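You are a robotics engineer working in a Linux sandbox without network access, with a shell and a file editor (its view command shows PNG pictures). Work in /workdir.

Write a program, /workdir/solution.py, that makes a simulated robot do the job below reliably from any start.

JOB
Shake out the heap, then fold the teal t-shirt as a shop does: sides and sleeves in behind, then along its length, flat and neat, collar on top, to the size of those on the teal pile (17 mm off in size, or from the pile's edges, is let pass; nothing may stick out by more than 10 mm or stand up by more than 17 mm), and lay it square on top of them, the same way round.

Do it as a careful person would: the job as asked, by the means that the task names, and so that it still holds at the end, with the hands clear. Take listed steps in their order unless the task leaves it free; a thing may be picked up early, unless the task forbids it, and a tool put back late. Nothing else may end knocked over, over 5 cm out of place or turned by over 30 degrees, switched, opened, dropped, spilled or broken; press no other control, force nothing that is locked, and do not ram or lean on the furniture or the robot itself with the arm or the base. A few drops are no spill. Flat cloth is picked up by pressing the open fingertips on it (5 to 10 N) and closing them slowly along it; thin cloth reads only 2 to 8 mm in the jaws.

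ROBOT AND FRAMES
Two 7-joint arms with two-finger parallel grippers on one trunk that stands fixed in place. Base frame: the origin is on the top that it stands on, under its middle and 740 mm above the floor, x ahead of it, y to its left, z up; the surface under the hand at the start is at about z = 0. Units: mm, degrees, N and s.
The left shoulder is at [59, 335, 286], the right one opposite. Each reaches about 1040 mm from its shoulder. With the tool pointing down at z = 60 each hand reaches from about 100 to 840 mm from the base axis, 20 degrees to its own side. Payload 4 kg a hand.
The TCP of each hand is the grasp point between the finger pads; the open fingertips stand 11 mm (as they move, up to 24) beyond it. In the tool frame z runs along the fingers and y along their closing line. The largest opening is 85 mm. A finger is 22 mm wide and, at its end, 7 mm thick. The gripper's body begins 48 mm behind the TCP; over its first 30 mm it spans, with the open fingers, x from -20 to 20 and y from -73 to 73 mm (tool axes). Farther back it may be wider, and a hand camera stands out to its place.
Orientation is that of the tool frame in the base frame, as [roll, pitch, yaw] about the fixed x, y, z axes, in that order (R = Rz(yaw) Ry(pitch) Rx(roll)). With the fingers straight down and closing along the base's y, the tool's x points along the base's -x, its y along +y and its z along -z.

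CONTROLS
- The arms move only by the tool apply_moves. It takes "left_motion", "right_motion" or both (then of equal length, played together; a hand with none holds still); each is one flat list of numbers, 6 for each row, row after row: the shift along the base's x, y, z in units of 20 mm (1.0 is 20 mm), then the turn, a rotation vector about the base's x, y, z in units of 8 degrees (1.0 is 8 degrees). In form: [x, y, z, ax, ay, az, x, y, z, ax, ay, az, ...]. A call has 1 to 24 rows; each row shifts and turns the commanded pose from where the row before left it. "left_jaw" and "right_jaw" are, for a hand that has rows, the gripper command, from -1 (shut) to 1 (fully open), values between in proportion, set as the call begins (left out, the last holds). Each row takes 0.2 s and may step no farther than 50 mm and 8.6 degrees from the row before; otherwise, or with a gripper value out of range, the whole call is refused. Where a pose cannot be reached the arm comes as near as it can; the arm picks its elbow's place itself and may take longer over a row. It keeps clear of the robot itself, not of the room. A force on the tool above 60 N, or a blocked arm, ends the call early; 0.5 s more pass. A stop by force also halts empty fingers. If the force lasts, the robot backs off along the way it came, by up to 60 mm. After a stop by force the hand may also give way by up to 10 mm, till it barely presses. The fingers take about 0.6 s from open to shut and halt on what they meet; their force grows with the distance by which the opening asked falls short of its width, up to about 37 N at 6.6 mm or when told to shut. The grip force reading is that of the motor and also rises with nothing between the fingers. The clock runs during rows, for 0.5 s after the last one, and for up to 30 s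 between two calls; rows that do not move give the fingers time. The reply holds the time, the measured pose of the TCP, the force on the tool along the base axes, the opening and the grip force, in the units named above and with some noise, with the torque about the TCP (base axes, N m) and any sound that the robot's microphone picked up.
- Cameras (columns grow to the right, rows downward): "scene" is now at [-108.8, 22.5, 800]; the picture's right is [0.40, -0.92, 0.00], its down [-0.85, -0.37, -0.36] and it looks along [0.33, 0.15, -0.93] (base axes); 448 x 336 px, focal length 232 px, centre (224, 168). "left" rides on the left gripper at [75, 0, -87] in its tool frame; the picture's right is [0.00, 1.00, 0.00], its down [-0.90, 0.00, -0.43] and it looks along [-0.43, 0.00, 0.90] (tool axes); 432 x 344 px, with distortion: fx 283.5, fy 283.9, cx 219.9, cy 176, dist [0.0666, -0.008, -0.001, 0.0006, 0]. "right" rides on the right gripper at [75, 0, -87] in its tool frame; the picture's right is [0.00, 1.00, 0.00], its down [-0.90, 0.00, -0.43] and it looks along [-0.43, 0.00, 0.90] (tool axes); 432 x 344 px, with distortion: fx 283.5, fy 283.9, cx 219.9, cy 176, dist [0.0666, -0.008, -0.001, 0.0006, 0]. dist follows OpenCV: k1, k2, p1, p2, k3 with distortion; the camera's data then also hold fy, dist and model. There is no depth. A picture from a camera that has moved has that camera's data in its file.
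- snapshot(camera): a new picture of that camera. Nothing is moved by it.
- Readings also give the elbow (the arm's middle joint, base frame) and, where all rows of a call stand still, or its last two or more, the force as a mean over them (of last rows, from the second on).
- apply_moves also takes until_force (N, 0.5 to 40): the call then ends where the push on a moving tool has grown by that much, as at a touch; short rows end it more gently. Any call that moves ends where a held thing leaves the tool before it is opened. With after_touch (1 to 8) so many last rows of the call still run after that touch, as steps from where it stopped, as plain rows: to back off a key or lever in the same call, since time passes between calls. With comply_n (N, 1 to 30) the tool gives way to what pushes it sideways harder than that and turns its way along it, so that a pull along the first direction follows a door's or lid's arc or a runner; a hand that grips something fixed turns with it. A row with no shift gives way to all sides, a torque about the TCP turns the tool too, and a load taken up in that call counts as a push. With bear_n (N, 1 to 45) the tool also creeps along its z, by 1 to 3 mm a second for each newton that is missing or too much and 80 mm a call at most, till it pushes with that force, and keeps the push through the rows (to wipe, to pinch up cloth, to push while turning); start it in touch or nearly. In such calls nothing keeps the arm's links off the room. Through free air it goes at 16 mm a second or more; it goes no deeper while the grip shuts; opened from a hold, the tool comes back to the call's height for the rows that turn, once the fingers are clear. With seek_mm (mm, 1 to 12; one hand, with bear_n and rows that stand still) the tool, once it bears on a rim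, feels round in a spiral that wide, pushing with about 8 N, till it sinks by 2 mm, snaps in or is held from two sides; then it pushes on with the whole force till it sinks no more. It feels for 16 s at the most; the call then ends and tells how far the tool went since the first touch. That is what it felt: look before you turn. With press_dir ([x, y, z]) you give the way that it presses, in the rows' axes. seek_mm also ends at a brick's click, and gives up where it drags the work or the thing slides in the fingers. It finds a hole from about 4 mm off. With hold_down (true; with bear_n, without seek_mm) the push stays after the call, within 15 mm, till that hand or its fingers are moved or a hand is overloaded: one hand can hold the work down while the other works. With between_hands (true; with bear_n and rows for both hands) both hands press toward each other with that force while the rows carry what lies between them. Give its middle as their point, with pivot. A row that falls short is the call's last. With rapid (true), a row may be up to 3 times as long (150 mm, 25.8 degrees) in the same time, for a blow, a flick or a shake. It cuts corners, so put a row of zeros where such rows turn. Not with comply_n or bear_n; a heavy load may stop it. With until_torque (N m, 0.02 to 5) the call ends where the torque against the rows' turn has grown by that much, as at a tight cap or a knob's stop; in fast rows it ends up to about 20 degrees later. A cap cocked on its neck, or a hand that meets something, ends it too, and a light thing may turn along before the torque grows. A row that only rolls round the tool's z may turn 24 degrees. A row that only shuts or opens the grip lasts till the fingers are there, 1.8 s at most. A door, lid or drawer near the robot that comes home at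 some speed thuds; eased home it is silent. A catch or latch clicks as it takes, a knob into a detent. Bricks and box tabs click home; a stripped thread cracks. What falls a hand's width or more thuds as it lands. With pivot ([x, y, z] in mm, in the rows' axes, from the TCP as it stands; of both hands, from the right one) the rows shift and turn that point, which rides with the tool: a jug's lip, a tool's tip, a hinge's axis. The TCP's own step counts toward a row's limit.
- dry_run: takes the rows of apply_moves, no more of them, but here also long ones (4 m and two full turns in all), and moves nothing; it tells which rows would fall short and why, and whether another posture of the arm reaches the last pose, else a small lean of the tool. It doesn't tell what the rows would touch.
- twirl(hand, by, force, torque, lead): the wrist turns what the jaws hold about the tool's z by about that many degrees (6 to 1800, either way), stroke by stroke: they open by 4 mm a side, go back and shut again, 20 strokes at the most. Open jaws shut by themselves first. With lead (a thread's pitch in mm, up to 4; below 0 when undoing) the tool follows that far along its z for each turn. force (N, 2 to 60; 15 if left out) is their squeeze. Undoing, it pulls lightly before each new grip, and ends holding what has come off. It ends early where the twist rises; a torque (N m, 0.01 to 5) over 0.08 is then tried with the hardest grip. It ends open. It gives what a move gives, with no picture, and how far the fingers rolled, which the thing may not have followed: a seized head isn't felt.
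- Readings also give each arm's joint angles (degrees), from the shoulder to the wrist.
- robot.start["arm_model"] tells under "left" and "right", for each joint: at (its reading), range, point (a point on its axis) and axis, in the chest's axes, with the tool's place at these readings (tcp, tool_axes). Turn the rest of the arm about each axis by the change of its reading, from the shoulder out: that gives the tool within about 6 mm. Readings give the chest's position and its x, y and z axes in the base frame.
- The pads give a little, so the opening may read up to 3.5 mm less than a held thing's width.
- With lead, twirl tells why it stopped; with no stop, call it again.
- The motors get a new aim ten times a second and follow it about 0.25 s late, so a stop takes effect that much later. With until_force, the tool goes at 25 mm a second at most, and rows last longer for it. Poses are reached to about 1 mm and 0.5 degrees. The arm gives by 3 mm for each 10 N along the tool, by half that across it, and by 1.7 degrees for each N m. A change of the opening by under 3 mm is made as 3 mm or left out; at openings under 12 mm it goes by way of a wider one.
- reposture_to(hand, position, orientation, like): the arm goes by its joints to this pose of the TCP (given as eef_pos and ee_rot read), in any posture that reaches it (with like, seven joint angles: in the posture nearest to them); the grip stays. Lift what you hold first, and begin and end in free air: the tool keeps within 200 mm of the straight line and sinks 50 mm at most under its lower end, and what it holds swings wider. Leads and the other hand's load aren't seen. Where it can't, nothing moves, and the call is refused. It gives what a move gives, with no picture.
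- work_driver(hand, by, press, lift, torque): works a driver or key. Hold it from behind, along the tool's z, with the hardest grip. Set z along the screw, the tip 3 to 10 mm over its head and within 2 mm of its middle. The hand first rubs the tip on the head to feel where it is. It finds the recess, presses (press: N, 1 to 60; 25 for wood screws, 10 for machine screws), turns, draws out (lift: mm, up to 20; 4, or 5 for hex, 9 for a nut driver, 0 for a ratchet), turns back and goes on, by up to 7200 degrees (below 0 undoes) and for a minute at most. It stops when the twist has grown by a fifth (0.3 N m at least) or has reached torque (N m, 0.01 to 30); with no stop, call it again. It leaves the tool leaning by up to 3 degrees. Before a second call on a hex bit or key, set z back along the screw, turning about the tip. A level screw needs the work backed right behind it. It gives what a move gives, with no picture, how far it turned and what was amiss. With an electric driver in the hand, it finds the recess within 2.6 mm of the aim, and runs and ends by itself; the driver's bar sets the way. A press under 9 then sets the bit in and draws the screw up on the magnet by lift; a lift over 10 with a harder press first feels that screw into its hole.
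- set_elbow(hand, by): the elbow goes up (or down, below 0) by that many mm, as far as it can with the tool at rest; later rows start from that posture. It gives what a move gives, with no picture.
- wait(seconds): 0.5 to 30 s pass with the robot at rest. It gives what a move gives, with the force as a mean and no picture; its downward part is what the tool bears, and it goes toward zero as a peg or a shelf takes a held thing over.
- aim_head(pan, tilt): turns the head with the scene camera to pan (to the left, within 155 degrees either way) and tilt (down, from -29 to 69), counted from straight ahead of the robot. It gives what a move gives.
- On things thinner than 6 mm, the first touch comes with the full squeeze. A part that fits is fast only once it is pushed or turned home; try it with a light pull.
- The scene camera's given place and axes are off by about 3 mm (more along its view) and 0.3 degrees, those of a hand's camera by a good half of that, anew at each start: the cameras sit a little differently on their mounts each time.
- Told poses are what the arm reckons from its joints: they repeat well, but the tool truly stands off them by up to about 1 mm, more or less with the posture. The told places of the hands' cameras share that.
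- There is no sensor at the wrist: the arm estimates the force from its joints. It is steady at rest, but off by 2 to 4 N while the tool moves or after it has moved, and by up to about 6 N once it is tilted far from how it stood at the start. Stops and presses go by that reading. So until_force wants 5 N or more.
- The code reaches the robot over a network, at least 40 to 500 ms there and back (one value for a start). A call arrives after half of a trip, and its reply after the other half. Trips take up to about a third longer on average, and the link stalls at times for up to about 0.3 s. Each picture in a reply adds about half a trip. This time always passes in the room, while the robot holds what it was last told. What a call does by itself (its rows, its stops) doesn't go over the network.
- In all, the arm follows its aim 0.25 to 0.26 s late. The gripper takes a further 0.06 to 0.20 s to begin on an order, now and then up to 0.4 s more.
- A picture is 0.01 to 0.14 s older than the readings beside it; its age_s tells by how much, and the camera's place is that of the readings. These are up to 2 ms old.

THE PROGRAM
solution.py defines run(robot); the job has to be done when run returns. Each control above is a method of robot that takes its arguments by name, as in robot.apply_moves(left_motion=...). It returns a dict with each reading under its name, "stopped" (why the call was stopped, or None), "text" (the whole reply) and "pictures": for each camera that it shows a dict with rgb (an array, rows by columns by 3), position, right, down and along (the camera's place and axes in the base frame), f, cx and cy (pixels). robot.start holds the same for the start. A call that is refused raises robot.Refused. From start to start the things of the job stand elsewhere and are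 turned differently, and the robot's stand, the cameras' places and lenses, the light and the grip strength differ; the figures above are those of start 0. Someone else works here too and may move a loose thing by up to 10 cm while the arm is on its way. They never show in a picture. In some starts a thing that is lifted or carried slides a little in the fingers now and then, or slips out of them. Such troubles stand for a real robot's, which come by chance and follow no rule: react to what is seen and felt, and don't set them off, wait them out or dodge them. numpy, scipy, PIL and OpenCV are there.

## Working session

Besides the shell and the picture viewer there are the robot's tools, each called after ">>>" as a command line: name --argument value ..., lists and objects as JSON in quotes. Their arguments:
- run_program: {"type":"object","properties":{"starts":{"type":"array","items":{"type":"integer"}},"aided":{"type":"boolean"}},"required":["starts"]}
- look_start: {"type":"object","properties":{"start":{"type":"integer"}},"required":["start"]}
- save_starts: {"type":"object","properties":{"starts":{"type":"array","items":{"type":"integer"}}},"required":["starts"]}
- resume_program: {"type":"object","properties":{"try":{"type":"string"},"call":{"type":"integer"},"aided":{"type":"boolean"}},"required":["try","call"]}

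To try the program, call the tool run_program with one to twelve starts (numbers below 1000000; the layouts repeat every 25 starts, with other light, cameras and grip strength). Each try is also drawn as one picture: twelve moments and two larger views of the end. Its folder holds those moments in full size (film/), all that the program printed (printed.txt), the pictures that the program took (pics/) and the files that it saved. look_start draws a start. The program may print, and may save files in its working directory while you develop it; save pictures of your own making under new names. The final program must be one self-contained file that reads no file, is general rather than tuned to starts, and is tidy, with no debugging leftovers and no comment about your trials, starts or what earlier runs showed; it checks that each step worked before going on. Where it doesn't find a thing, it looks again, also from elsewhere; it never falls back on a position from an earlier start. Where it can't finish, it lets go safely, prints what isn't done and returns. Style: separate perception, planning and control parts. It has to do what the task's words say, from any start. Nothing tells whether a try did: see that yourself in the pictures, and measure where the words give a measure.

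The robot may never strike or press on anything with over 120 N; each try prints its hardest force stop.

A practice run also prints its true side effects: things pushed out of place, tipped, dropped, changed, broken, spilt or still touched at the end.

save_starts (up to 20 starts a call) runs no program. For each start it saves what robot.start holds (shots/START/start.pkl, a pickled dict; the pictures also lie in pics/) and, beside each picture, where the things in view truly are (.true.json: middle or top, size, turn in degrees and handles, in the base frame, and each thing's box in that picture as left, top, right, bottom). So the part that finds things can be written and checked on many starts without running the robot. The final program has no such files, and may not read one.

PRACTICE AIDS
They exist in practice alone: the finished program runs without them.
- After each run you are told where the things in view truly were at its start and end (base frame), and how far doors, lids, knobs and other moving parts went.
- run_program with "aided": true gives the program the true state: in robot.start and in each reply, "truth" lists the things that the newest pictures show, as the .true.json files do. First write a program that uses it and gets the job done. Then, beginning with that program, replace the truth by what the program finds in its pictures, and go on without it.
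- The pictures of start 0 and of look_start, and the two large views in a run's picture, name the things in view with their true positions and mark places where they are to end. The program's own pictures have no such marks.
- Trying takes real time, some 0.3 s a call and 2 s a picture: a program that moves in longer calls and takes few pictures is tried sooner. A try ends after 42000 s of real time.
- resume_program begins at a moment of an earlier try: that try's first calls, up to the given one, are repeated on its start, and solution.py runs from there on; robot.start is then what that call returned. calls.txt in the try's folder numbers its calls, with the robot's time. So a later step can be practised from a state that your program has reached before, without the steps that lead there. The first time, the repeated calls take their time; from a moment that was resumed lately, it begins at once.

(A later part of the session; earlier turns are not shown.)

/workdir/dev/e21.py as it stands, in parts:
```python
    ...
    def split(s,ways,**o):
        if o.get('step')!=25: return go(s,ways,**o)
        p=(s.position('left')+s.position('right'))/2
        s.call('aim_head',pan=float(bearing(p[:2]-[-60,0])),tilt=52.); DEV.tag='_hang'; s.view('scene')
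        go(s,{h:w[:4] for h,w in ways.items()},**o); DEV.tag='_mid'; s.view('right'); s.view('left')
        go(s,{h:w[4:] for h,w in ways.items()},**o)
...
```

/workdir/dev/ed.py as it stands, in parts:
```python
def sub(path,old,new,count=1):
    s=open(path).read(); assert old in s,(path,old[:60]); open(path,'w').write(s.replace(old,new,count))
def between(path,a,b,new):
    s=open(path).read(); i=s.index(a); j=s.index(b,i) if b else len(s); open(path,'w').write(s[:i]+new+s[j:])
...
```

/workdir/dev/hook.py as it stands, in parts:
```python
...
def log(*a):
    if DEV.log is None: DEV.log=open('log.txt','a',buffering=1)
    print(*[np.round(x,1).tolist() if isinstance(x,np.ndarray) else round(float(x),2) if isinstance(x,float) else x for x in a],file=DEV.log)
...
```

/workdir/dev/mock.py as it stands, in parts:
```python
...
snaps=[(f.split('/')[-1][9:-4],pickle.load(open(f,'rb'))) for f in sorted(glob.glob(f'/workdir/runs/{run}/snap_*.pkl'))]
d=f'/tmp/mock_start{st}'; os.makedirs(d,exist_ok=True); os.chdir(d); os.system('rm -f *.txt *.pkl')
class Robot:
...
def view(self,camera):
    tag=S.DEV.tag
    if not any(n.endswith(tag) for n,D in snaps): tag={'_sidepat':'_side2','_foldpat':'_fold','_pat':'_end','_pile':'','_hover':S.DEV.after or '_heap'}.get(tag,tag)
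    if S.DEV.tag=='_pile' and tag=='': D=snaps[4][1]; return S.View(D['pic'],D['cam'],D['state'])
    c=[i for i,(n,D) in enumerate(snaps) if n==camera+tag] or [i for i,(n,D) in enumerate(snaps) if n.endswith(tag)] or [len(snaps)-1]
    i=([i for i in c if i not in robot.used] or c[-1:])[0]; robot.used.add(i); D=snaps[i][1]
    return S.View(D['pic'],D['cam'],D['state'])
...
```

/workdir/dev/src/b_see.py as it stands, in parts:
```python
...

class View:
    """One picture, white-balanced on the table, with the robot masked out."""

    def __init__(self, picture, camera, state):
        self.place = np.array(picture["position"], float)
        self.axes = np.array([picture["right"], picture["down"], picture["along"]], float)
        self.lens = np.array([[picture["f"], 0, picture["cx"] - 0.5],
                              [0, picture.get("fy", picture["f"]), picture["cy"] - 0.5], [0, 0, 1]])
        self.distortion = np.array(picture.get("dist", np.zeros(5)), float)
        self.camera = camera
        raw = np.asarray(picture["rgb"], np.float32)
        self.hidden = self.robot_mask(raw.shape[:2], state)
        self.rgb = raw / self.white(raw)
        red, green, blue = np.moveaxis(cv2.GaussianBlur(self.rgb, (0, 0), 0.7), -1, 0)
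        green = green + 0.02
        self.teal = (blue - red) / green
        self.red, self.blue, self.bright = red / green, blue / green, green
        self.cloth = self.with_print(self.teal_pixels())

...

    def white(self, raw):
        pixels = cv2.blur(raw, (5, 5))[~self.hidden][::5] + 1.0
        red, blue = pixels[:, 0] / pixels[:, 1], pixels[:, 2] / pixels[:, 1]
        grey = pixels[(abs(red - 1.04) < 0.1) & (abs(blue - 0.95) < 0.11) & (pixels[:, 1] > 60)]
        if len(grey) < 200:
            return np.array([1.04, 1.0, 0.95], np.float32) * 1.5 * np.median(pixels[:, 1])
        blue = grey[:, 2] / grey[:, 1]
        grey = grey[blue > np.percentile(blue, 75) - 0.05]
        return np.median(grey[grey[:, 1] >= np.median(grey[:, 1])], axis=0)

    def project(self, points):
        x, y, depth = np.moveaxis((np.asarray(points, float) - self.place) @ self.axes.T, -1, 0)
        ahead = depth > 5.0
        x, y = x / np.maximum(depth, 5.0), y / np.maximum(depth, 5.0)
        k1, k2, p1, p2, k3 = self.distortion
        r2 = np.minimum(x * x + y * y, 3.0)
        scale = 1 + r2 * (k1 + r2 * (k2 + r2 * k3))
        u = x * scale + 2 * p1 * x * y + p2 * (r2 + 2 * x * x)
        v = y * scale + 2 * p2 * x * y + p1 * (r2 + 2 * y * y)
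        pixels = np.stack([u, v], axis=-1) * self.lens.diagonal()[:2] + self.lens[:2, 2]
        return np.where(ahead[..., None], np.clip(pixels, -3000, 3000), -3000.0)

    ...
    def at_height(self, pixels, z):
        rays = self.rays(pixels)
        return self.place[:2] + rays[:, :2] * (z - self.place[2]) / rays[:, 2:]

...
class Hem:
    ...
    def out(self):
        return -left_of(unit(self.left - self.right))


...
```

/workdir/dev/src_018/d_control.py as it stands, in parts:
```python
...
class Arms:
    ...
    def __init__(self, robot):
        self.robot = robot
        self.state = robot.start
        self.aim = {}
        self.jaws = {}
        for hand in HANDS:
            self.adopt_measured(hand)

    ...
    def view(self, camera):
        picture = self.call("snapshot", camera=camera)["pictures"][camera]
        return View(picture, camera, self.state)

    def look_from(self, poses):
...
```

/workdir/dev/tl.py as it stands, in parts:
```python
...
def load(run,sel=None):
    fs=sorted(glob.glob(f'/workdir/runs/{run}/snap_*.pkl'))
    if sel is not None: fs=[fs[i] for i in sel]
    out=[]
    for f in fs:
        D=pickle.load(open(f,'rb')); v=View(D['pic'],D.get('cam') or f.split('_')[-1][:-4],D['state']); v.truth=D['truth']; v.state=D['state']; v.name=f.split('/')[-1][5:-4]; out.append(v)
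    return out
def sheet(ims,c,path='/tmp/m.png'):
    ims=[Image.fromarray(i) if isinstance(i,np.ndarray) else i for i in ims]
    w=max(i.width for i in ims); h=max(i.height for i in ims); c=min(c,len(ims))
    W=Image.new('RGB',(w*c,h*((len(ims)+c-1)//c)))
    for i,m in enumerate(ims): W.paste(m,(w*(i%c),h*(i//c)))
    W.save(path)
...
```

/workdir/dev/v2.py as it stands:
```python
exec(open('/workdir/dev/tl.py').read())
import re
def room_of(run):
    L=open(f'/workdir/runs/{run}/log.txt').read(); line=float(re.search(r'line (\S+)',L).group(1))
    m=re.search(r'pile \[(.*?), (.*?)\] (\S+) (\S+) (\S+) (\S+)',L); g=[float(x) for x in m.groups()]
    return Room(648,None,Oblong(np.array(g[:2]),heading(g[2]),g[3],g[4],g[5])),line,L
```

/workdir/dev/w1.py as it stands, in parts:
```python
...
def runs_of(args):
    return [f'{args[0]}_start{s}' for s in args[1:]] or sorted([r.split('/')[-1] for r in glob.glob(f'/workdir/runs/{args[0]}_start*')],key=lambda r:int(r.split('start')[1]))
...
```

```bash
cd /workdir; ls shots; ls shots/1 shots/1/pics 2>/dev/null; ls runs | tr '\n' ' '; cat dev/w1.py; cat dev/mock.py; cat dev/ed.py
```

```text
0
1
10
11
12
13
14
2
3
4
5
6
7
8
9
shots/1:
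pics
start.pkl

shots/1/pics:
000_left.json
000_left.png
000_left.true.json
000_right.json
000_right.png
000_right.true.json
000_scene.json
000_scene.png
000_scene.true.json
002_start1 003_start2 004_start2 005_start10 005_start11 005_start2 005_start5 006_start7 007_start0 007_start1 007_start10 007_start12 007_start13 007_start14 007_start3 007_start4 007_start6 007_start7 008_start0 008_start1 008_start10 008_start12 008_start13 008_start14 008_start2 008_start3 008_start4 008_start5 008_start6 008_start7 009_start0 009_start1 009_start2 009_start3 009_start4 009_start5 010_start0 010_start1 010_start10 010_start12 010_start13 010_start14 010_start2 010_start3 010_start4 010_start5 010_start6 010_start7 011_start0 011_start1 011_start13 011_start14 011_start3 011_start5 011_start6 011_start7 012_start0 012_start13 012_start14 012_start3 012_start5 012_start7 013_start0 013_start1 013_start11 013_start13 013_start2 013_start3 013_start4 013_start5 013_start6 013_start7 013_start8 013_start9 014_start0 014_start1 014_start10 014_start12 014_start13 014_start14 014_start2 014_start3 014_start4 014_start5 014_start6 014_start7 015_start10 015_start13 015_start14 015_start3 015_start5 015_start6 015_start7 015_start8 016_start1 016_start14 016_start3 016_start6 016_start8 016_start9 017_start14 017_start3 018_start25 018_start26 018_start28 018_start29 018_start30 018_start31 018_start32 018_start33 018_start35 018_start37 018_start38 018_start39 019_start25 020_start26 021_start50 021_start51 021_start52 021_start54 021_start55 021_start56 021_start57 021_start59 021_start61 021_start62 021_start63 021_start64 """End views against the true pile: python3 dev/w1.py RUNNO [starts]"""
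exec(open('/workdir/dev/v2.py').read())
import os
TRUE=pickle.load(open('/workdir/dev/truepiles.pkl','rb')) if os.path.exists('/workdir/dev/truepiles.pkl') else {}
def runs_of(args):
    return [f'{args[0]}_start{s}' for s in args[1:]] or sorted([r.split('/')[-1] for r in glob.glob(f'/workdir/runs/{args[0]}_start*')],key=lambda r:int(r.split('start')[1]))
def tagged(run,tag,last=None):
    fs=sorted(glob.glob(f'/workdir/runs/{run}/snap_*.pkl')); sel=[i for i,f in enumerate(fs) if f.endswith(tag+'.pkl')]
    return load(run,sel[-last:] if last else sel)
def true_pile(run):
    k=int(run.split('start')[1])%25
    if k not in TRUE:
        for f in sorted(glob.glob(f'/workdir/runs/{run}/snap_*.pkl'))[:8]:
            for t in pickle.load(open(f,'rb'))['truth'] or []:
                if t['name']=='folded teal t-shirt' and t['centre'][2]>45: TRUE[k]=(t['centre'][0],t['centre'][1],t['yaw']+90)
        pickle.dump(TRUE,open('/workdir/dev/truepiles.pkl','wb'))
    if k not in TRUE: p=room_of(run)[0].pile; return Oblong(p.middle,p.up,189,229,62)
    x,y,a=TRUE[k]; return Oblong(np.array([x,y],float),heading(a),189,229,62)
def upright(vs,P,mm,z,label):
    c=Canvas(vs,P.middle,200,200,mm,z); c.box(P,(255,0,0)); n=c.im.shape[0]
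    im=cv2.warpAffine(c.im,cv2.getRotationMatrix2D((n/2,n/2),-bearing(P.up),1),(n,n)); a,b=int(50/mm),int(70/mm)
    im=im[a:-a,b:-b].copy(); cv2.putText(im,label,(3,12),0,.45,(255,0,0),1); return im
if __name__=='__main__':
    ims=[]
    for run in runs_of(sys.argv[1:]):
        vs=tagged(run,'_pat',4)
        if not vs: print(run,'no end'); continue
        P=true_pile(run); L=open(f'/workdir/runs/{run}/log.txt').read()
        t=[t for t in vs[0].truth or [] if t['name']=='teal t-shirt']; s=''
        if t:
            t=t[0]; f=lambda k:'%d,%d'%tuple(P.local(np.array(k[:2]))); s='z%d c %s n %s box %s hem %s'%(t['top_z'],f(t['centre']),f(t['neck']),' '.join(map(f,t['corners'])),' '.join(map(f,t['own_corners'][:2])))
        g=lambda p:(re.findall(p,L) or ['-'])[-1]
        print(run[9:],s,'| fold',g(r'folded \[.*?\] \S+ (\S+ \S+)'),'w',g(r'pinched .* (\[[\d.]+, [\d.]+\])\n'),'felt',g(r'felt (\S+)'),'over',g(r'hangs over (\S+)\n'))
        ims.append(upright(vs[:1],P,1.2,80,run[9:]))
    sheet(ims,6)
"""Dry check of solution.py against saved pictures: python3 dev/mock.py RUN"""
import sys,os,glob,pickle,numpy as np,time
sys.path.insert(0,'/workdir'); import solution as S
from scipy.spatial.transform import Rotation as R
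run=sys.argv[1]; st=run.split('start')[1]
snaps=[(f.split('/')[-1][9:-4],pickle.load(open(f,'rb'))) for f in sorted(glob.glob(f'/workdir/runs/{run}/snap_*.pkl'))]
d=f'/tmp/mock_start{st}'; os.makedirs(d,exist_ok=True); os.chdir(d); os.system('rm -f *.txt *.pkl')
class Robot:
    class Refused(Exception): pass
    def __init__(s):
        s.st=dict(snaps[0][1]['state']); s.st.update(text='',stopped=None); s.start=dict(s.st); s.used=set()
    def rep(s,dt=0.5): s.st['time']+=dt; return dict(s.st)
    def apply_moves(s,**k):
        n=0
        for h in S.HANDS:
            m=k.get(h+'_motion')
            if m is None: continue
            m=np.reshape(m,(-1,6)); assert 1<=len(m)<=24; n=len(m); f=3 if k.get('rapid') else 1
            assert np.linalg.norm(m[:,:3],axis=1).max()*20<=50*f+1e-6 and np.linalg.norm(m[:,3:],axis=1).max()*8<=8.6*f,(m,)
            p=np.array(s.st[h+'_eef_pos']); r=R.from_euler('xyz',s.st[h+'_ee_rot'],degrees=True)
            for row in m: p=p+20*row[:3]; r=R.from_rotvec(8*row[3:],degrees=True)*r
            s.st[h+'_eef_pos']=p.tolist(); s.st[h+'_ee_rot']=r.as_euler('xyz',degrees=True).tolist()
            if h+'_jaw' in k: s.st[h+'_grip_width']=max((k[h+'_jaw']+1)*42.5,5.0)
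            tip=p+r.apply([0,0,S.tip_length(s.st[h+'_grip_width'])])
            s.st[h+'_force']=[0,0,max(0,(5-tip[2])*3)]
        return s.rep(0.5+0.2*n)
    def dry_run(s,**k): return {'text':'fine'}
    def reposture_to(s,**k): raise s.Refused()
    def wait(s,seconds): return s.rep(seconds)
    def set_elbow(s,**k): return s.rep()
    def aim_head(s,**k): return s.rep()
robot=Robot()
def view(self,camera):
    tag=S.DEV.tag
    if not any(n.endswith(tag) for n,D in snaps): tag={'_sidepat':'_side2','_foldpat':'_fold','_pat':'_end','_pile':'','_hover':S.DEV.after or '_heap'}.get(tag,tag)
    if S.DEV.tag=='_pile' and tag=='': D=snaps[4][1]; return S.View(D['pic'],D['cam'],D['state'])
    c=[i for i,(n,D) in enumerate(snaps) if n==camera+tag] or [i for i,(n,D) in enumerate(snaps) if n.endswith(tag)] or [len(snaps)-1]
    i=([i for i in c if i not in robot.used] or c[-1:])[0]; robot.used.add(i); D=snaps[i][1]
    return S.View(D['pic'],D['cam'],D['state'])
S.Arms.view=view
t=time.time(); S.run(robot); print('cpu',round(time.time()-t),'sim',round(robot.st['time']))
print(''.join(l[:230].rstrip()+'\n' for l in open('log.txt') if len(sys.argv)>2 or not l.startswith(('[','   ['))))
def sub(path,old,new,count=1):
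    s=open(path).read(); assert old in s,(path,old[:60]); open(path,'w').write(s.replace(old,new,count))
def between(path,a,b,new):
    s=open(path).read(); i=s.index(a); j=s.index(b,i) if b else len(s); open(path,'w').write(s[:i]+new+s[j:])
A,B,C,D,E=['/workdir/dev/src/'+n+'.py' for n in ('a_head','b_see','c_plan','d_control','e_job')]; H='/workdir/dev/hook.py'
```

>>> save_starts --starts '[100,101,102,103,104,105,106,107,108,109,110,111,112,113,114,125,126,127,128,129]'

```text
shots/100: start.pkl, pics/000_scene.true.json, pics/000_right.true.json, pics/000_left.true.json
shots/101: start.pkl, pics/000_scene.true.json, pics/000_right.true.json, pics/000_left.true.json
shots/102: start.pkl, pics/000_scene.true.json, pics/000_right.true.json, pics/000_left.true.json
shots/103: start.pkl, pics/000_scene.true.json, pics/000_right.true.json, pics/000_left.true.json
shots/104: start.pkl, pics/000_scene.true.json, pics/000_right.true.json, pics/000_left.true.json
shots/105: start.pkl, pics/000_scene.true.json, pics/000_right.true.json, pics/000_left.true.json
shots/106: start.pkl, pics/000_scene.true.json, pics/000_right.true.json, pics/000_left.true.json
shots/107: start.pkl, pics/000_scene.true.json, pics/000_right.true.json, pics/000_left.true.json
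shots/108: start.pkl, pics/000_scene.true.json, pics/000_right.true.json, pics/000_left.true.json
shots/109: start.pkl, pics/000_scene.true.json, pics/000_right.true.json, pics/000_left.true.json
shots/110: start.pkl, pics/000_scene.true.json, pics/000_right.true.json, pics/000_left.true.json
shots/111: start.pkl, pics/000_scene.true.json, pics/000_right.true.json, pics/000_left.true.json
shots/112: start.pkl, pics/000_scene.true.json, pics/000_right.true.json, pics/000_left.true.json
shots/113: start.pkl, pics/000_scene.true.json, pics/000_right.true.json, pics/000_left.true.json
shots/114: start.pkl, pics/000_scene.true.json, pics/000_right.true.json, pics/000_left.true.json
shots/125: start.pkl, pics/000_scene.true.json, pics/000_right.true.json, pics/000_left.true.json
shots/126: start.pkl, pics/000_scene.true.json, pics/000_right.true.json, pics/000_left.true.json
shots/127: start.pkl, pics/000_scene.true.json, pics/000_right.true.json, pics/000_left.true.json
shots/128: start.pkl, pics/000_scene.true.json, pics/000_right.true.json, pics/000_left.true.json
shots/129: start.pkl, pics/000_scene.true.json, pics/000_right.true.json, pics/000_left.true.json
```

```bash
cd /workdir; cat dev/v2.py; cat > /tmp/c1.py <<'E'
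import pickle,glob,numpy as np,cv2
ims=[]
for s in list(range(100,115))+list(range(125,130)):
    D=pickle.load(open(f'/workdir/shots/{s}/start.pkl','rb'))
    row=[]
    for c in ('scene','left','right'):
        im=cv2.resize(np.asarray(D['pictures'][c]['rgb'],np.uint8),(140,110),interpolation=cv2.INTER_AREA); cv2.putText(im,str(s),(2,10),0,.35,(255,0,0),1); row.append(im)
    ims.append(np.hstack(row))
M=np.vstack([np.hstack(ims[i:i+4]) for i in range(0,20,4)])
cv2.imwrite('/tmp/m.png',M[...,::-1])
E
python3 /tmp/c1.py
```

```text
exec(open('/workdir/dev/tl.py').read())
import re
def room_of(run):
    L=open(f'/workdir/runs/{run}/log.txt').read(); line=float(re.search(r'line (\S+)',L).group(1))
    m=re.search(r'pile \[(.*?), (.*?)\] (\S+) (\S+) (\S+) (\S+)',L); g=[float(x) for x in m.groups()]
    return Room(648,None,Oblong(np.array(g[:2]),heading(g[2]),g[3],g[4],g[5])),line,L
```

View /tmp/m.png

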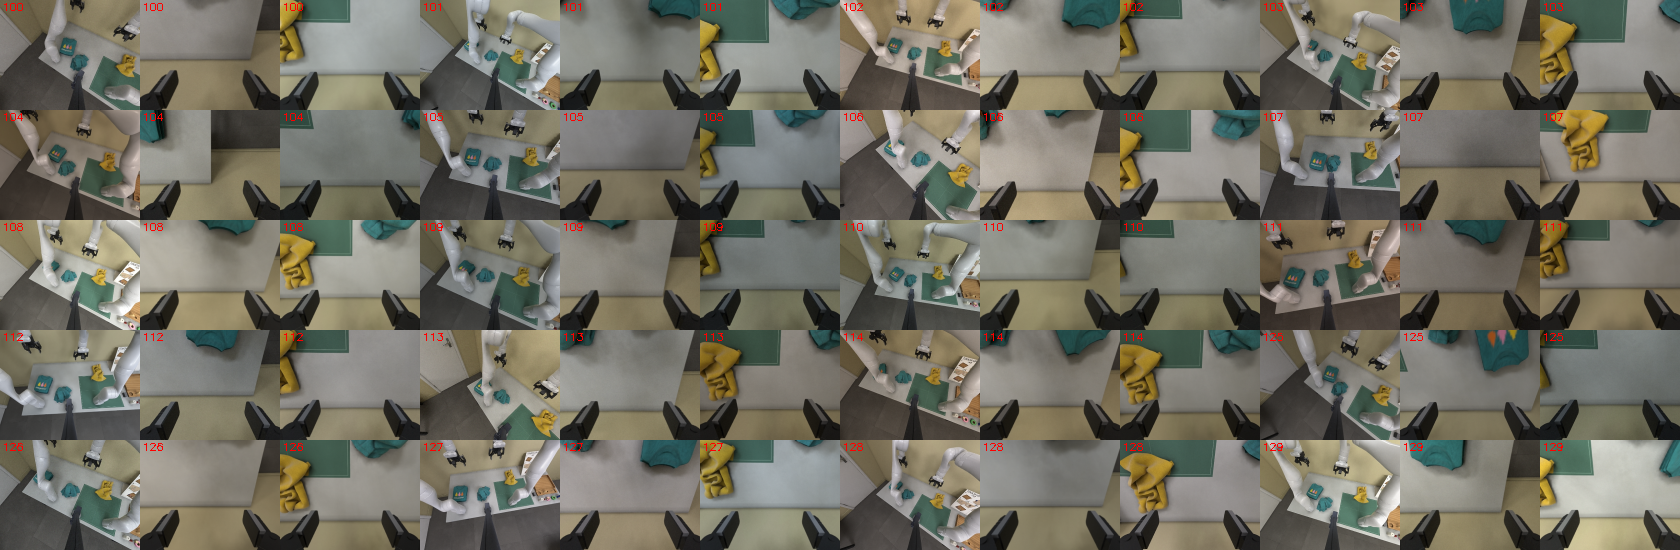

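```bash
cd /workdir; cat dev/tl.py; cat > /tmp/c2.py <<'E'
exec(open('/workdir/dev/w1.py').read().split("if __name__")[0])
def table_mode(pic,cam,state):
    v=View(pic,cam,state); raw=np.asarray(pic['rgb'],np.float32)
    sm=cv2.blur(raw,(5,5))+1
    vv,uu=np.mgrid[2:raw.shape[0]:4,2:raw.shape[1]:4]
    xy=v.at_height(np.c_[uu.ravel(),vv.ravel()],0.0)
    ok=(~v.hidden[vv,uu].ravel())&(xy[:,0]>0)&(xy[:,0]<600)&(abs(xy[:,1])<650)
    p=sm[vv,uu].reshape(-1,3)[ok]
    c=np.log(p[:,[0,2]]/p[:,1:2])
    w=(abs(c[:,0]-.03)<.25)&(abs(c[:,1]+.03)<.25)&(p[:,1]>50)
    return np.exp(np.median(c[w],axis=0)),np.median(p[w,1]),w.mean(),np.std(c[w],axis=0)
R=[]
for s in list(range(15))+list(range(100,115))+list(range(125,130)):
    D=pickle.load(open(f'/workdir/shots/{s}/start.pkl','rb'))
    o=[]
    for c in ('left','right'):
        m,g,sh,sd=table_mode(D['pictures'][c],c,D); o.append(f'{m.round(2)} {g:.0f} {sh:.2f} {sd.round(3)}'); R.append(m)
    print(s,*o,sep=' | ')
R=np.array(R); print(R.min(0),R.max(0),R.mean(0),R.std(0))
for run in ('021_start62','021_start50'):
    for f in sorted(glob.glob(f'/workdir/runs/{run}/snap_*.pkl'))[:24]:
        D=pickle.load(open(f,'rb')); m,g,sh,sd=table_mode(D['pic'],D['cam'],D['state']); print(f[-24:],m.round(2),int(g),round(sh,2),sd.round(3))
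E
python3 /tmp/c2.py
```

```text
import sys,glob,pickle,json,time
src=''.join(open(f).read() for f in sorted(glob.glob('/workdir/dev/src/*.py')))
exec(compile(src,'src','exec'))
from PIL import Image,ImageDraw
np.set_printoptions(precision=1,suppress=True,linewidth=160)
def load(run,sel=None):
    fs=sorted(glob.glob(f'/workdir/runs/{run}/snap_*.pkl'))
    if sel is not None: fs=[fs[i] for i in sel]
    out=[]
    for f in fs:
        D=pickle.load(open(f,'rb')); v=View(D['pic'],D.get('cam') or f.split('_')[-1][:-4],D['state']); v.truth=D['truth']; v.state=D['state']; v.name=f.split('/')[-1][5:-4]; out.append(v)
    return out
def sheet(ims,c,path='/tmp/m.png'):
    ims=[Image.fromarray(i) if isinstance(i,np.ndarray) else i for i in ims]
    w=max(i.width for i in ims); h=max(i.height for i in ims); c=min(c,len(ims))
    W=Image.new('RGB',(w*c,h*((len(ims)+c-1)//c)))
    for i,m in enumerate(ims): W.paste(m,(w*(i%c),h*(i//c)))
    W.save(path)
class Canvas:
    def __init__(s,views,c,hx,hy,mm=1.5,z=2,label=''):
        s.c=np.array(c[:2],float); s.h=np.array([hx,hy]); s.mm=mm
        X,Y=np.meshgrid(np.arange(c[0]+hx,c[0]-hx,-mm),np.arange(c[1]+hy,c[1]-hy,-mm),indexing='ij')
        best=np.full(X.shape,np.inf); im=np.zeros(X.shape+(3,),np.float32)
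        for v in views:
            px=v.project(np.dstack([X,Y,np.full(X.shape,z)])).astype(np.float32)
            seen=cv2.remap((~v.hidden).astype(np.float32),px,None,cv2.INTER_LINEAR)>.99
            off=np.hypot(X-v.place[0],Y-v.place[1])/(v.place[2]-z); b=seen&(off<best); best[b]=off[b]
            im[b]=cv2.remap(v.rgb.astype(np.float32),px,None,cv2.INTER_CUBIC)[b]
        s.im=np.clip(im*215,0,255).astype(np.uint8); cv2.putText(s.im,label,(3,12),0,.4,(255,0,0),1)
    def px(s,p): q=(s.c+s.h-np.asarray(p)[...,:2])/s.mm; return np.round(q[...,::-1]).astype(np.int32)
    def line(s,P,col=(255,0,0),closed=False): cv2.polylines(s.im,[s.px(np.array(P))],closed,col,1)
    def dot(s,p,col=(255,255,0),r=2): cv2.circle(s.im,tuple(int(v) for v in s.px(p)),r,col,-1)
    def box(s,o,col=(255,0,0)): s.line([o.point(a*o.length/2,b*o.width/2) for a,b in((1,1),(-1,1),(-1,-1),(1,-1))],col,True)
def stereo(views,c,hx,hy,z0=-4,z1=60,mm=1.5,win=4.0,dz=1.0):
    X,Y=np.meshgrid(np.arange(c[0]+hx,c[0]-hx,-mm),np.arange(c[1]+hy,c[1]-hy,-mm),indexing='ij')
    zs=np.arange(z0,z1,dz); G=[]
    for v in views:
        g=np.log(v.rgb[...,1:].mean(axis=2)+0.03).astype(np.float32); G.append(g)
    S=[]
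    for z in zs:
        W=[];M=[]
        for v,g in zip(views,G):
            px=v.project(np.dstack([X,Y,np.full(X.shape,z)])).astype(np.float32)
            w=cv2.remap(g,px,None,cv2.INTER_LINEAR,borderMode=cv2.BORDER_REPLICATE)
            w=cv2.GaussianBlur(w,(0,0),0.7)-cv2.GaussianBlur(w,(0,0),3.0)
            W.append(w/np.sqrt(cv2.GaussianBlur(w*w,(0,0),3.0)+1e-5)); M.append(cv2.remap((~v.hidden).astype(np.float32),px,None,cv2.INTER_LINEAR))
        num=sum(W[i]*W[j]*M[i]*M[j] for i in range(len(W)) for j in range(i)); den=sum(M[i]*M[j] for i in range(len(W)) for j in range(i))
        S.append(cv2.GaussianBlur(num/np.maximum(den,1),(0,0),win))
    S=np.array(S); S=ndimage.gaussian_filter1d(S,0.8,axis=0)
    return zs[S.argmax(0)],S.max(0)
def colour(h,q,lo=0,hi=45,thr=0.15):
    im=cv2.applyColorMap(np.clip((h-lo)/(hi-lo)*255,0,255).astype(np.uint8),cv2.COLORMAP_TURBO)[...,::-1].copy(); im[q<thr]=128; return im
0 | [1.1 0.9] 173 0.88 [0. 0.] | [1.1 0.9] 147 0.83 [0. 0.]
1 | [1. 1.] 153 0.96 [0. 0.] | [1. 1.] 144 0.58 [0. 0.]
2 | [1.  0.9] 135 0.81 [0. 0.] | [1.  0.9] 133 0.72 [0. 0.]
3 | [1.  0.9] 172 0.85 [0. 0.] | [1.  0.9] 161 0.55 [0. 0.]
4 | [1.  0.9] 181 0.83 [0. 0.] | [1.  0.9] 143 0.73 [0. 0.]
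5 | [1.  0.9] 151 0.88 [0. 0.] | [1.  0.9] 135 0.75 [0. 0.]
6 | [1. 1.] 139 1.00 [0. 0.] | [1. 1.] 154 0.54 [0. 0.]
7 | [1.  0.9] 120 0.99 [0. 0.] | [1.  0.9] 119 0.56 [0. 0.]
8 | [1.  0.9] 136 0.95 [0. 0.] | [1.  0.9] 120 0.58 [0. 0.]
9 | [1. 1.] 138 0.90 [0. 0.] | [1.  0.9] 154 0.52 [0. 0.]
10 | [1.  0.9] 136 0.81 [0. 0.] | [1.1 0.9] 155 0.72 [0. 0.]
11 | [1.  0.9] 97 0.80 [0. 0.] | [1.  0.9] 124 0.86 [0. 0.]
12 | [1. 1.] 118 0.83 [0.  0.1] | [1. 1.] 133 1.00 [0. 0.]
13 | [1.  0.9] 137 0.97 [0. 0.] | [1. 1.] 138 0.58 [0. 0.]
14 | [1.  0.9] 136 0.90 [0. 0.] | [1. 1.] 127 0.72 [0. 0.]
100 | [1. 1.] 133 0.91 [0.  0.1] | [1. 1.] 167 0.75 [0. 0.]
101 | [1.  0.9] 128 0.91 [0. 0.] | [1. 1.] 151 0.61 [0. 0.]
102 | [1.  0.9] 145 0.82 [0. 0.] | [1. 1.] 142 0.81 [0. 0.]
103 | [1.  0.9] 129 0.77 [0. 0.] | [1. 1.] 147 0.55 [0. 0.]
104 | [1.  0.9] 150 0.81 [0. 0.] | [1. 1.] 123 0.91 [0. 0.]
105 | [1. 1.] 119 0.99 [0. 0.] | [0.9 1. ] 129 0.70 [0. 0.]
106 | [1.  0.9] 152 0.93 [0. 0.] | [1. 1.] 155 0.58 [0. 0.]
107 | [1. 1.] 109 1.00 [0. 0.] | [1.  0.9] 139 0.59 [0. 0.]
108 | [1.  0.9] 152 0.93 [0. 0.] | [1.  0.9] 164 0.58 [0. 0.]
109 | [1.  0.9] 130 0.96 [0. 0.] | [1. 1.] 117 0.80 [0. 0.]
110 | [1.  0.9] 140 0.88 [0. 0.] | [1.  0.9] 129 0.89 [0. 0.]
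111 | [1.  0.9] 107 0.78 [0. 0.] | [1.  0.9] 126 0.72 [0. 0.]
112 | [1. 1.] 129 0.84 [0.  0.1] | [1. 1.] 143 0.78 [0. 0.]
113 | [1. 1.] 131 0.93 [0. 0.] | [1.  0.9] 123 0.56 [0. 0.]
114 | [1.  0.9] 124 0.85 [0. 0.] | [1.  0.9] 126 0.50 [0. 0.]
125 | [1. 1.] 121 0.79 [0. 0.] | [1. 1.] 120 0.86 [0. 0.]
126 | [1.  0.9] 145 1.00 [0. 0.] | [1.  0.9] 143 0.60 [0. 0.]
127 | [1. 1.] 138 0.82 [0. 0.] | [0.9 1. ] 160 0.68 [0. 0.]
128 | [1. 1.] 131 1.00 [0. 0.] | [1. 1.] 144 0.54 [0. 0.]
129 | [1.  0.9] 139 0.78 [0. 0.] | [1.  0.9] 196 0.73 [0. 0.]
[0.9 0.9] [1.1 1. ] [1. 1.] [0. 0.]
tart62/snap_000_left.pkl [1.  0.9] 122 0.76 [0. 0.]
art62/snap_001_right.pkl [0.9 1. ] 157 0.53 [0. 0.]
tart62/snap_002_left.pkl [1.  0.9] 121 0.67 [0. 0.]
art62/snap_003_right.pkl [0.9 1. ] 165 0.65 [0. 0.]
tart62/snap_004_left.pkl [1.  0.9] 121 0.64 [0. 0.]
tart62/snap_005_left.pkl [1.  0.9] 109 0.68 [0. 0.]
/snap_006_right_heap.pkl [0.9 1. ] 157 0.2 [0. 0.]
/snap_007_right_heap.pkl [0.9 1. ] 169 0.23 [0. 0.]
/snap_008_right_heap.pkl [0.9 1. ] 153 0.25 [0. 0.]
/snap_009_right_heap.pkl [0.9 1. ] 149 0.26 [0. 0.]
/snap_010_left_hover.pkl [1. 1.] 175 0.26 [0. 0.]
snap_011_right_hover.pkl [0.9 1. ] 174 0.24 [0. 0.]
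2/snap_012_left_heap.pkl [1.  0.9] 135 0.79 [0. 0.]
/snap_013_right_heap.pkl [0.9 1. ] 160 0.53 [0. 0.]
2/snap_014_left_heap.pkl [1.  0.9] 130 0.69 [0. 0.]
/snap_015_right_heap.pkl [0.9 1. ] 163 0.65 [0. 0.]
/snap_016_right_heap.pkl [0.9 1. ] 171 0.2 [0. 0.]
/snap_017_right_heap.pkl [0.9 1.1] 158 0.23 [0. 0.]
/snap_018_right_heap.pkl [0.9 1. ] 163 0.26 [0. 0.]
/snap_019_right_heap.pkl [0.9 1. ] 163 0.26 [0. 0.]
2/snap_020_left_heap.pkl [1.  0.9] 117 0.76 [0. 0.]
/snap_021_right_heap.pkl [0.9 1. ] 151 0.53 [0. 0.]
2/snap_022_left_heap.pkl [1.  0.9] 122 0.67 [0. 0.]
/snap_023_right_heap.pkl [0.9 1. ] 173 0.65 [0. 0.]
tart50/snap_000_left.pkl [1. 1.] 127 0.79 [0. 0.]
art50/snap_001_right.pkl [1. 1.] 145 0.54 [0. 0.]
tart50/snap_002_left.pkl [1. 1.] 132 0.7 [0. 0.]
art50/snap_003_right.pkl [1. 1.] 143 0.63 [0. 0.]
tart50/snap_004_left.pkl [1. 1.] 123 0.69 [0. 0.]
tart50/snap_005_left.pkl [1. 1.] 116 0.68 [0. 0.]
/snap_006_right_heap.pkl [1. 1.] 144 0.69 [0. 0.]
/snap_007_right_heap.pkl [1. 1.] 150 0.69 [0. 0.]
/snap_008_right_heap.pkl [1. 1.] 144 0.62 [0. 0.]
/snap_009_right_heap.pkl [1. 1.] 149 0.61 [0. 0.]
/snap_010_left_hover.pkl [1. 1.] 121 0.51 [0.  0.1]
snap_011_right_hover.pkl [1. 1.] 153 0.66 [0. 0.]
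0/snap_012_left_lay1.pkl [1. 1.] 138 0.65 [0. 0.]
/snap_013_right_lay1.pkl [1. 1.] 157 0.41 [0. 0.]
/snap_014_left_hover.pkl [1. 1.] 126 0.61 [0. 0.]
snap_015_right_hover.pkl [1. 1.] 142 0.48 [0. 0.]
0/snap_016_left_lay2.pkl [1. 1.] 131 0.48 [0. 0.]
/snap_017_right_lay2.pkl [1. 1.] 152 0.24 [0. 0.]
/snap_018_left_hover.pkl [1. 1.] 119 0.31 [0. 0.]
snap_019_right_hover.pkl [1. 1.] 128 0.51 [0. 0.]
/snap_020_left_side1.pkl [1. 1.] 122 0.58 [0. 0.]
snap_021_right_side1.pkl [1. 1.] 142 0.24 [0. 0.]
/snap_022_left_hover.pkl [1. 1.] 128 0.45 [0. 0.]
snap_023_right_hover.pkl [1. 1.] 159 0.08 [0. 0.]
```

```bash
cd /workdir; sed -i 's/^def table_mode/np.set_printoptions(precision=3)\ndef table_mode/' /tmp/c2.py; sed -i "s/\[:24\]/[:60:3]/; s/o.append(f'{m.round(2)} {g:.0f} {sh:.2f} {sd.round(3)}')/o.append('')/; s/print(s,\*o,sep=' | ')/pass/" /tmp/c2.py; python3 /tmp/c2.py
```

```text
[0.948 0.897] [1.078 1.02 ] [1.016 0.951] [0.027 0.028]
tart62/snap_000_left.pkl [1.02 0.94] 122 0.76 [0.026 0.024]
art62/snap_003_right.pkl [0.87 1.04] 165 0.65 [0.013 0.02 ]
/snap_006_right_heap.pkl [0.87 1.05] 157 0.2 [0.011 0.017]
/snap_009_right_heap.pkl [0.87 1.04] 149 0.26 [0.015 0.03 ]
2/snap_012_left_heap.pkl [1.02 0.94] 135 0.79 [0.027 0.025]
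/snap_015_right_heap.pkl [0.87 1.04] 163 0.65 [0.016 0.02 ]
/snap_018_right_heap.pkl [0.87 1.04] 163 0.26 [0.017 0.039]
/snap_021_right_heap.pkl [0.87 1.04] 151 0.53 [0.015 0.031]
/snap_024_right_heap.pkl [0.87 1.05] 160 0.19 [0.011 0.013]
/snap_027_right_heap.pkl [0.87 1.04] 167 0.26 [0.014 0.026]
tart50/snap_000_left.pkl [1.   0.97] 127 0.79 [0.029 0.049]
art50/snap_003_right.pkl [1.01 0.98] 143 0.63 [0.032 0.021]
/snap_006_right_heap.pkl [1.01 0.98] 144 0.69 [0.026 0.015]
/snap_009_right_heap.pkl [1.01 0.98] 149 0.61 [0.032 0.02 ]
0/snap_012_left_lay1.pkl [1.   0.97] 138 0.65 [0.031 0.024]
snap_015_right_hover.pkl [1.01 0.98] 142 0.48 [0.03  0.014]
/snap_018_left_hover.pkl [0.99 0.99] 119 0.31 [0.042 0.028]
snap_021_right_side1.pkl [1.01 0.98] 142 0.24 [0.039 0.031]
/snap_024_left_side2.pkl [1.   0.97] 125 0.6 [0.029 0.022]
ap_027_right_sidepat.pkl [1.01 0.98] 166 0.29 [0.039 0.032]
0/snap_030_left_fold.pkl [1.   0.97] 130 0.74 [0.026 0.023]
nap_033_left_foldpat.pkl [1.   0.97] 133 0.74 [0.023 0.021]
snap_036_right_hover.pkl [1.01 0.98] 152 0.59 [0.025 0.017]
50/snap_039_left_mid.pkl [0.99 0.97] 100 0.43 [0.037 0.039]
50/snap_042_left_pat.pkl [1.   0.97] 121 0.73 [0.031 0.03 ]
```

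```bash
cd /workdir; cp -r dev/src dev/src_021; cat > /tmp/p.py <<'E'
exec(open('/workdir/dev/ed.py').read())
sub(B,'''class View:
    """One picture, white-balanced on the table, with the robot masked out."""

    def __init__(self, picture, camera, state):''','''def table_tint(pixels):
    """The colour in which a camera shows the table, which has the most blue of all large things."""
    low, high = np.percentile(pixels[:, 2], (72, 92))
    table = pixels[(pixels[:, 2] >= low) & (pixels[:, 2] <= high)]
    return np.median(table / table[:, 1:2], axis=0)


def table_white(pixels, tint):
    """The table's colour and brightness in one picture."""
    table = pixels[(abs(pixels / pixels[:, 1:2] - tint).max(axis=1) < 0.08) & (pixels[:, 1] > 60)]
    if len(table) < 200:
        return tint * 1.5 * np.median(pixels[:, 1])
    blue = table[:, 2] / table[:, 1]
    table = table[blue > np.percentile(blue, 75) - 0.05]
    return np.median(table[table[:, 1] >= np.median(table[:, 1])], axis=0)


class View:
    """One picture, white-balanced on the table, with the robot masked out. Without a tint it has to show much table."""

    def __init__(self, picture, camera, state, tint=None):''')
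sub(B,'''        self.rgb = raw / self.white(raw)
''','''        pixels = cv2.blur(raw, (5, 5))[~self.hidden][::5] + 1.0
        self.tint = table_tint(pixels) if tint is None else tint
        self.rgb = raw / table_white(pixels, self.tint)
''')
between(B,'    def white(self, raw):','    def project(self','')
sub(D,'''        self.jaws = {}
''','''        self.jaws = {}
        self.tints = {}
''')
sub(D,'''        return View(picture, camera, self.state)
''','''        view = View(picture, camera, self.state, self.tints.get(camera))
        self.tints[camera] = view.tint
        return view
''')
sub('/workdir/dev/tl.py','''    if sel is not None: fs=[fs[i] for i in sel]
''','''    tints=tints_of(run)
    if sel is not None: fs=[fs[i] for i in sel]
''')
sub('/workdir/dev/tl.py',"D['state']); v.truth","D['state'],tints.get(D.get('cam'))); v.truth")
sub('/workdir/dev/tl.py','def load(run','''import functools
@functools.lru_cache(None)
def tints_of(run):
    T={}
    for f in sorted(glob.glob(f'/workdir/runs/{run}/snap_*.pkl'))[:2]:
        D=pickle.load(open(f,'rb'))
        if D.get('cam') and f.endswith(D['cam']+'.pkl'): T[D['cam']]=View(D['pic'],D['cam'],D['state']).tint
    return T
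def load(run''')
s=open('/workdir/dev/mock.py').read()
s=s.replace("return S.View(D['pic'],D['cam'],D['state'])","return S.View(D['pic'],D['cam'],D['state'],TINT.get(D['cam']))").replace("robot=Robot()","robot=Robot()\nTINT={D['cam']:S.View(D['pic'],D['cam'],D['state']).tint for n,D in snaps[:2]}")
open('/workdir/dev/mock.py','w').write(s)
E
python3 /tmp/p.py; cat > /tmp/c3.py <<'E'
exec(open('/workdir/dev/w1.py').read().split("if __name__")[0])
np.set_printoptions(precision=3)
old={}; exec(''.join(open(f).read() for f in sorted(glob.glob('/workdir/dev/src_021/*.py'))),old)
for run in runs_of(['021'])+runs_of(['018']):
    fs=sorted(glob.glob(f'/workdir/runs/{run}/snap_*.pkl')); vs=load(run); d=[]
    for f,v in zip(fs,vs):
        D=pickle.load(open(f,'rb')); o=old['View'](D['pic'],D['cam'],D['state']); d.append((v.cloth^o.cloth).sum()/max((v.cloth|o.cloth).sum(),1))
    print(run,tints_of(run)['left'],tints_of(run)['right'],'diff med %.3f max %.3f'%(np.median(d),max(d)),vs[int(np.argmax(d))].name)
vs=load('021_start62',[1,3,6,7])
ims=[]
for v in vs:
    im=np.clip(v.rgb*200,0,255).astype(np.uint8); e=v.cloth&~ndimage.binary_erosion(v.cloth); im[e]=(255,0,0); ims.append(im)
sheet(ims,4)
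E
python3 /tmp/c3.py
```

```text
021_start50 [0.997 1.    0.974] [1.01  1.    0.976] diff med 0.000 max 0.000 042_left_pat
021_start51 [1.041 1.    0.937] [1.04  1.    0.938] diff med 0.000 max 0.000 008_right_heap
021_start52 [1.072 1.    0.948] [0.95  1.    1.005] diff med 0.000 max 0.116 038_right_mid
021_start54 [0.995 1.    0.971] [0.991 1.    0.979] diff med 0.000 max 0.000 016_left_lay2
021_start55 [1.024 1.    0.957] [1.045 1.    0.94 ] diff med 0.000 max 0.772 037_scene_hang
021_start56 [1.021 1.    0.961] [1.036 1.    0.953] diff med 0.000 max 0.000 038_right_mid
021_start57 [1.046 1.    0.915] [0.973 1.    0.938] diff med 0.000 max 0.004 039_left_mid
021_start59 [0.968 1.    0.968] [0.965 1.    0.982] diff med 0.000 max 0.001 010_left_hover
021_start61 [1.06  1.    0.903] [1.016 1.    0.945] diff med 0.000 max 0.001 041_scene_hang
021_start62 [1.015 1.    0.941] [0.871 1.    1.044] diff med 0.893 max 1.000 007_right_heap
021_start63 [1.011 1.    0.945] [1.097 1.    0.908] diff med 0.000 max 0.001 011_left_hover
021_start64 [1.068 1.    0.943] [1.019 1.    0.965] diff med 0.000 max 0.973 037_scene_hang
018_start25 [1.02  1.    0.924] [0.986 1.    0.932] diff med 0.000 max 0.000 020_left_side1
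018_start26 [1.035 1.    0.948] [1.029 1.    0.937] diff med 0.000 max 0.001 001_right
018_start28 [1.026 1.    0.953] [1.025 1.    0.964] diff med 0.000 max 0.000 007_right_heap
018_start29 [0.989 1.    0.948] [0.984 1.    0.959] diff med 0.000 max 0.000 023_right_hover
018_start30 [1.025 1.    0.963] [1.011 1.    0.978] diff med 0.000 max 0.000 015_right_hover
018_start31 [1.042 1.    0.948] [1.006 1.    0.964] diff med 0.000 max 0.000 000_left
018_start32 [1.01  1.    0.934] [0.993 1.    0.947] diff med 0.000 max 0.000 031_right_fold
018_start33 [1.018 1.    1.018] [1.008 1.    1.006] diff med 0.000 max 0.000 031_right_fold
018_start35 [1.015 1.    0.961] [0.986 1.    0.952] diff med 0.000 max 0.000 022_left_hover
018_start37 [1.017 1.    1.003] [0.943 1.    1.013] diff med 0.000 max 0.006 008_right_heap
018_start38 [1.039 1.    0.942] [1.001 1.    0.963] diff med 0.000 max 0.000 003_right
018_start39 [1.003 1.    0.965] [0.999 1.    0.957] diff med 0.000 max 0.000 000_left
```

View /tmp/m.png

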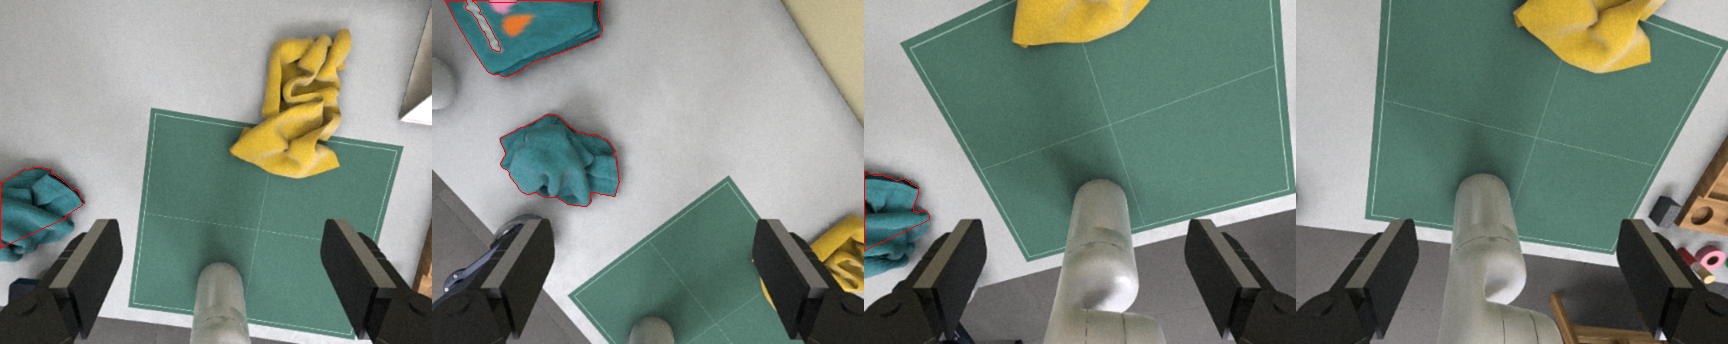

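```bash
cd /workdir; python3 dev/w1.py 021
```

```text
50 z91 c -3,1 n 113,5 box -103,-81 106,-84 101,90 -100,90 hem 85,40 92,-33 | fold 181.0 213.0 w [7.5, 8.3] felt 24.0 over 8.57
51 z94 c -9,11 n 107,22 box 107,-66 91,107 -115,81 -101,-78 hem 81,61 83,-15 | fold 187.0 213.0 w [8.6, 8.6] felt 24.0 over 18.39
52 z91 c -11,-3 n 103,-4 box 97,-85 96,84 -111,73 -106,-79 hem 63,43 88,-38 | fold 177.0 212.0 w [7.6, 7.9] felt 24.0 over 6.2
021_start54 no end
55 z93 c -11,-6 n 106,-19 box -114,-83 92,-104 102,66 -110,79 hem 82,38 70,-53 | fold 177.0 216.0 w [8.7, 7.6] felt 24.0 over 12.92
56 z92 c -15,-2 n 98,12 box -109,-88 96,-84 80,94 -117,74 hem 92,69 79,-35 | fold 179.0 217.0 w [7.7, 6.5] felt 28.0 over 8.38
57 z91 c -6,-5 n 111,-1 box 92,-109 108,76 -104,82 -114,-78 hem 82,8 77,-70 | fold 186.0 212.0 w [7.6, 6.4] felt 24.0 over 23.29
59 z94 c -11,5 n 103,3 box 87,-83 96,95 -104,90 -112,-79 hem 89,28 81,-36 | fold 188.0 209.5 w [6.6, 9.0] felt 28.0 over 7.43
61 z96 c -8,-8 n 114,1 box 100,-108 104,88 -112,69 -106,-83 hem 67,16 70,-50 | fold 179.0 208.0 w [7.2, 6.8] felt 24.0 over 23.01
021_start62 no end
021_start63 no end
64 z90 c -6,9 n 114,11 box -100,-79 104,-76 102,99 -112,89 hem 71,72 80,-29 | fold 185.0 217.5 w [7.1, 8.7] felt 24.0 over 12.27
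```

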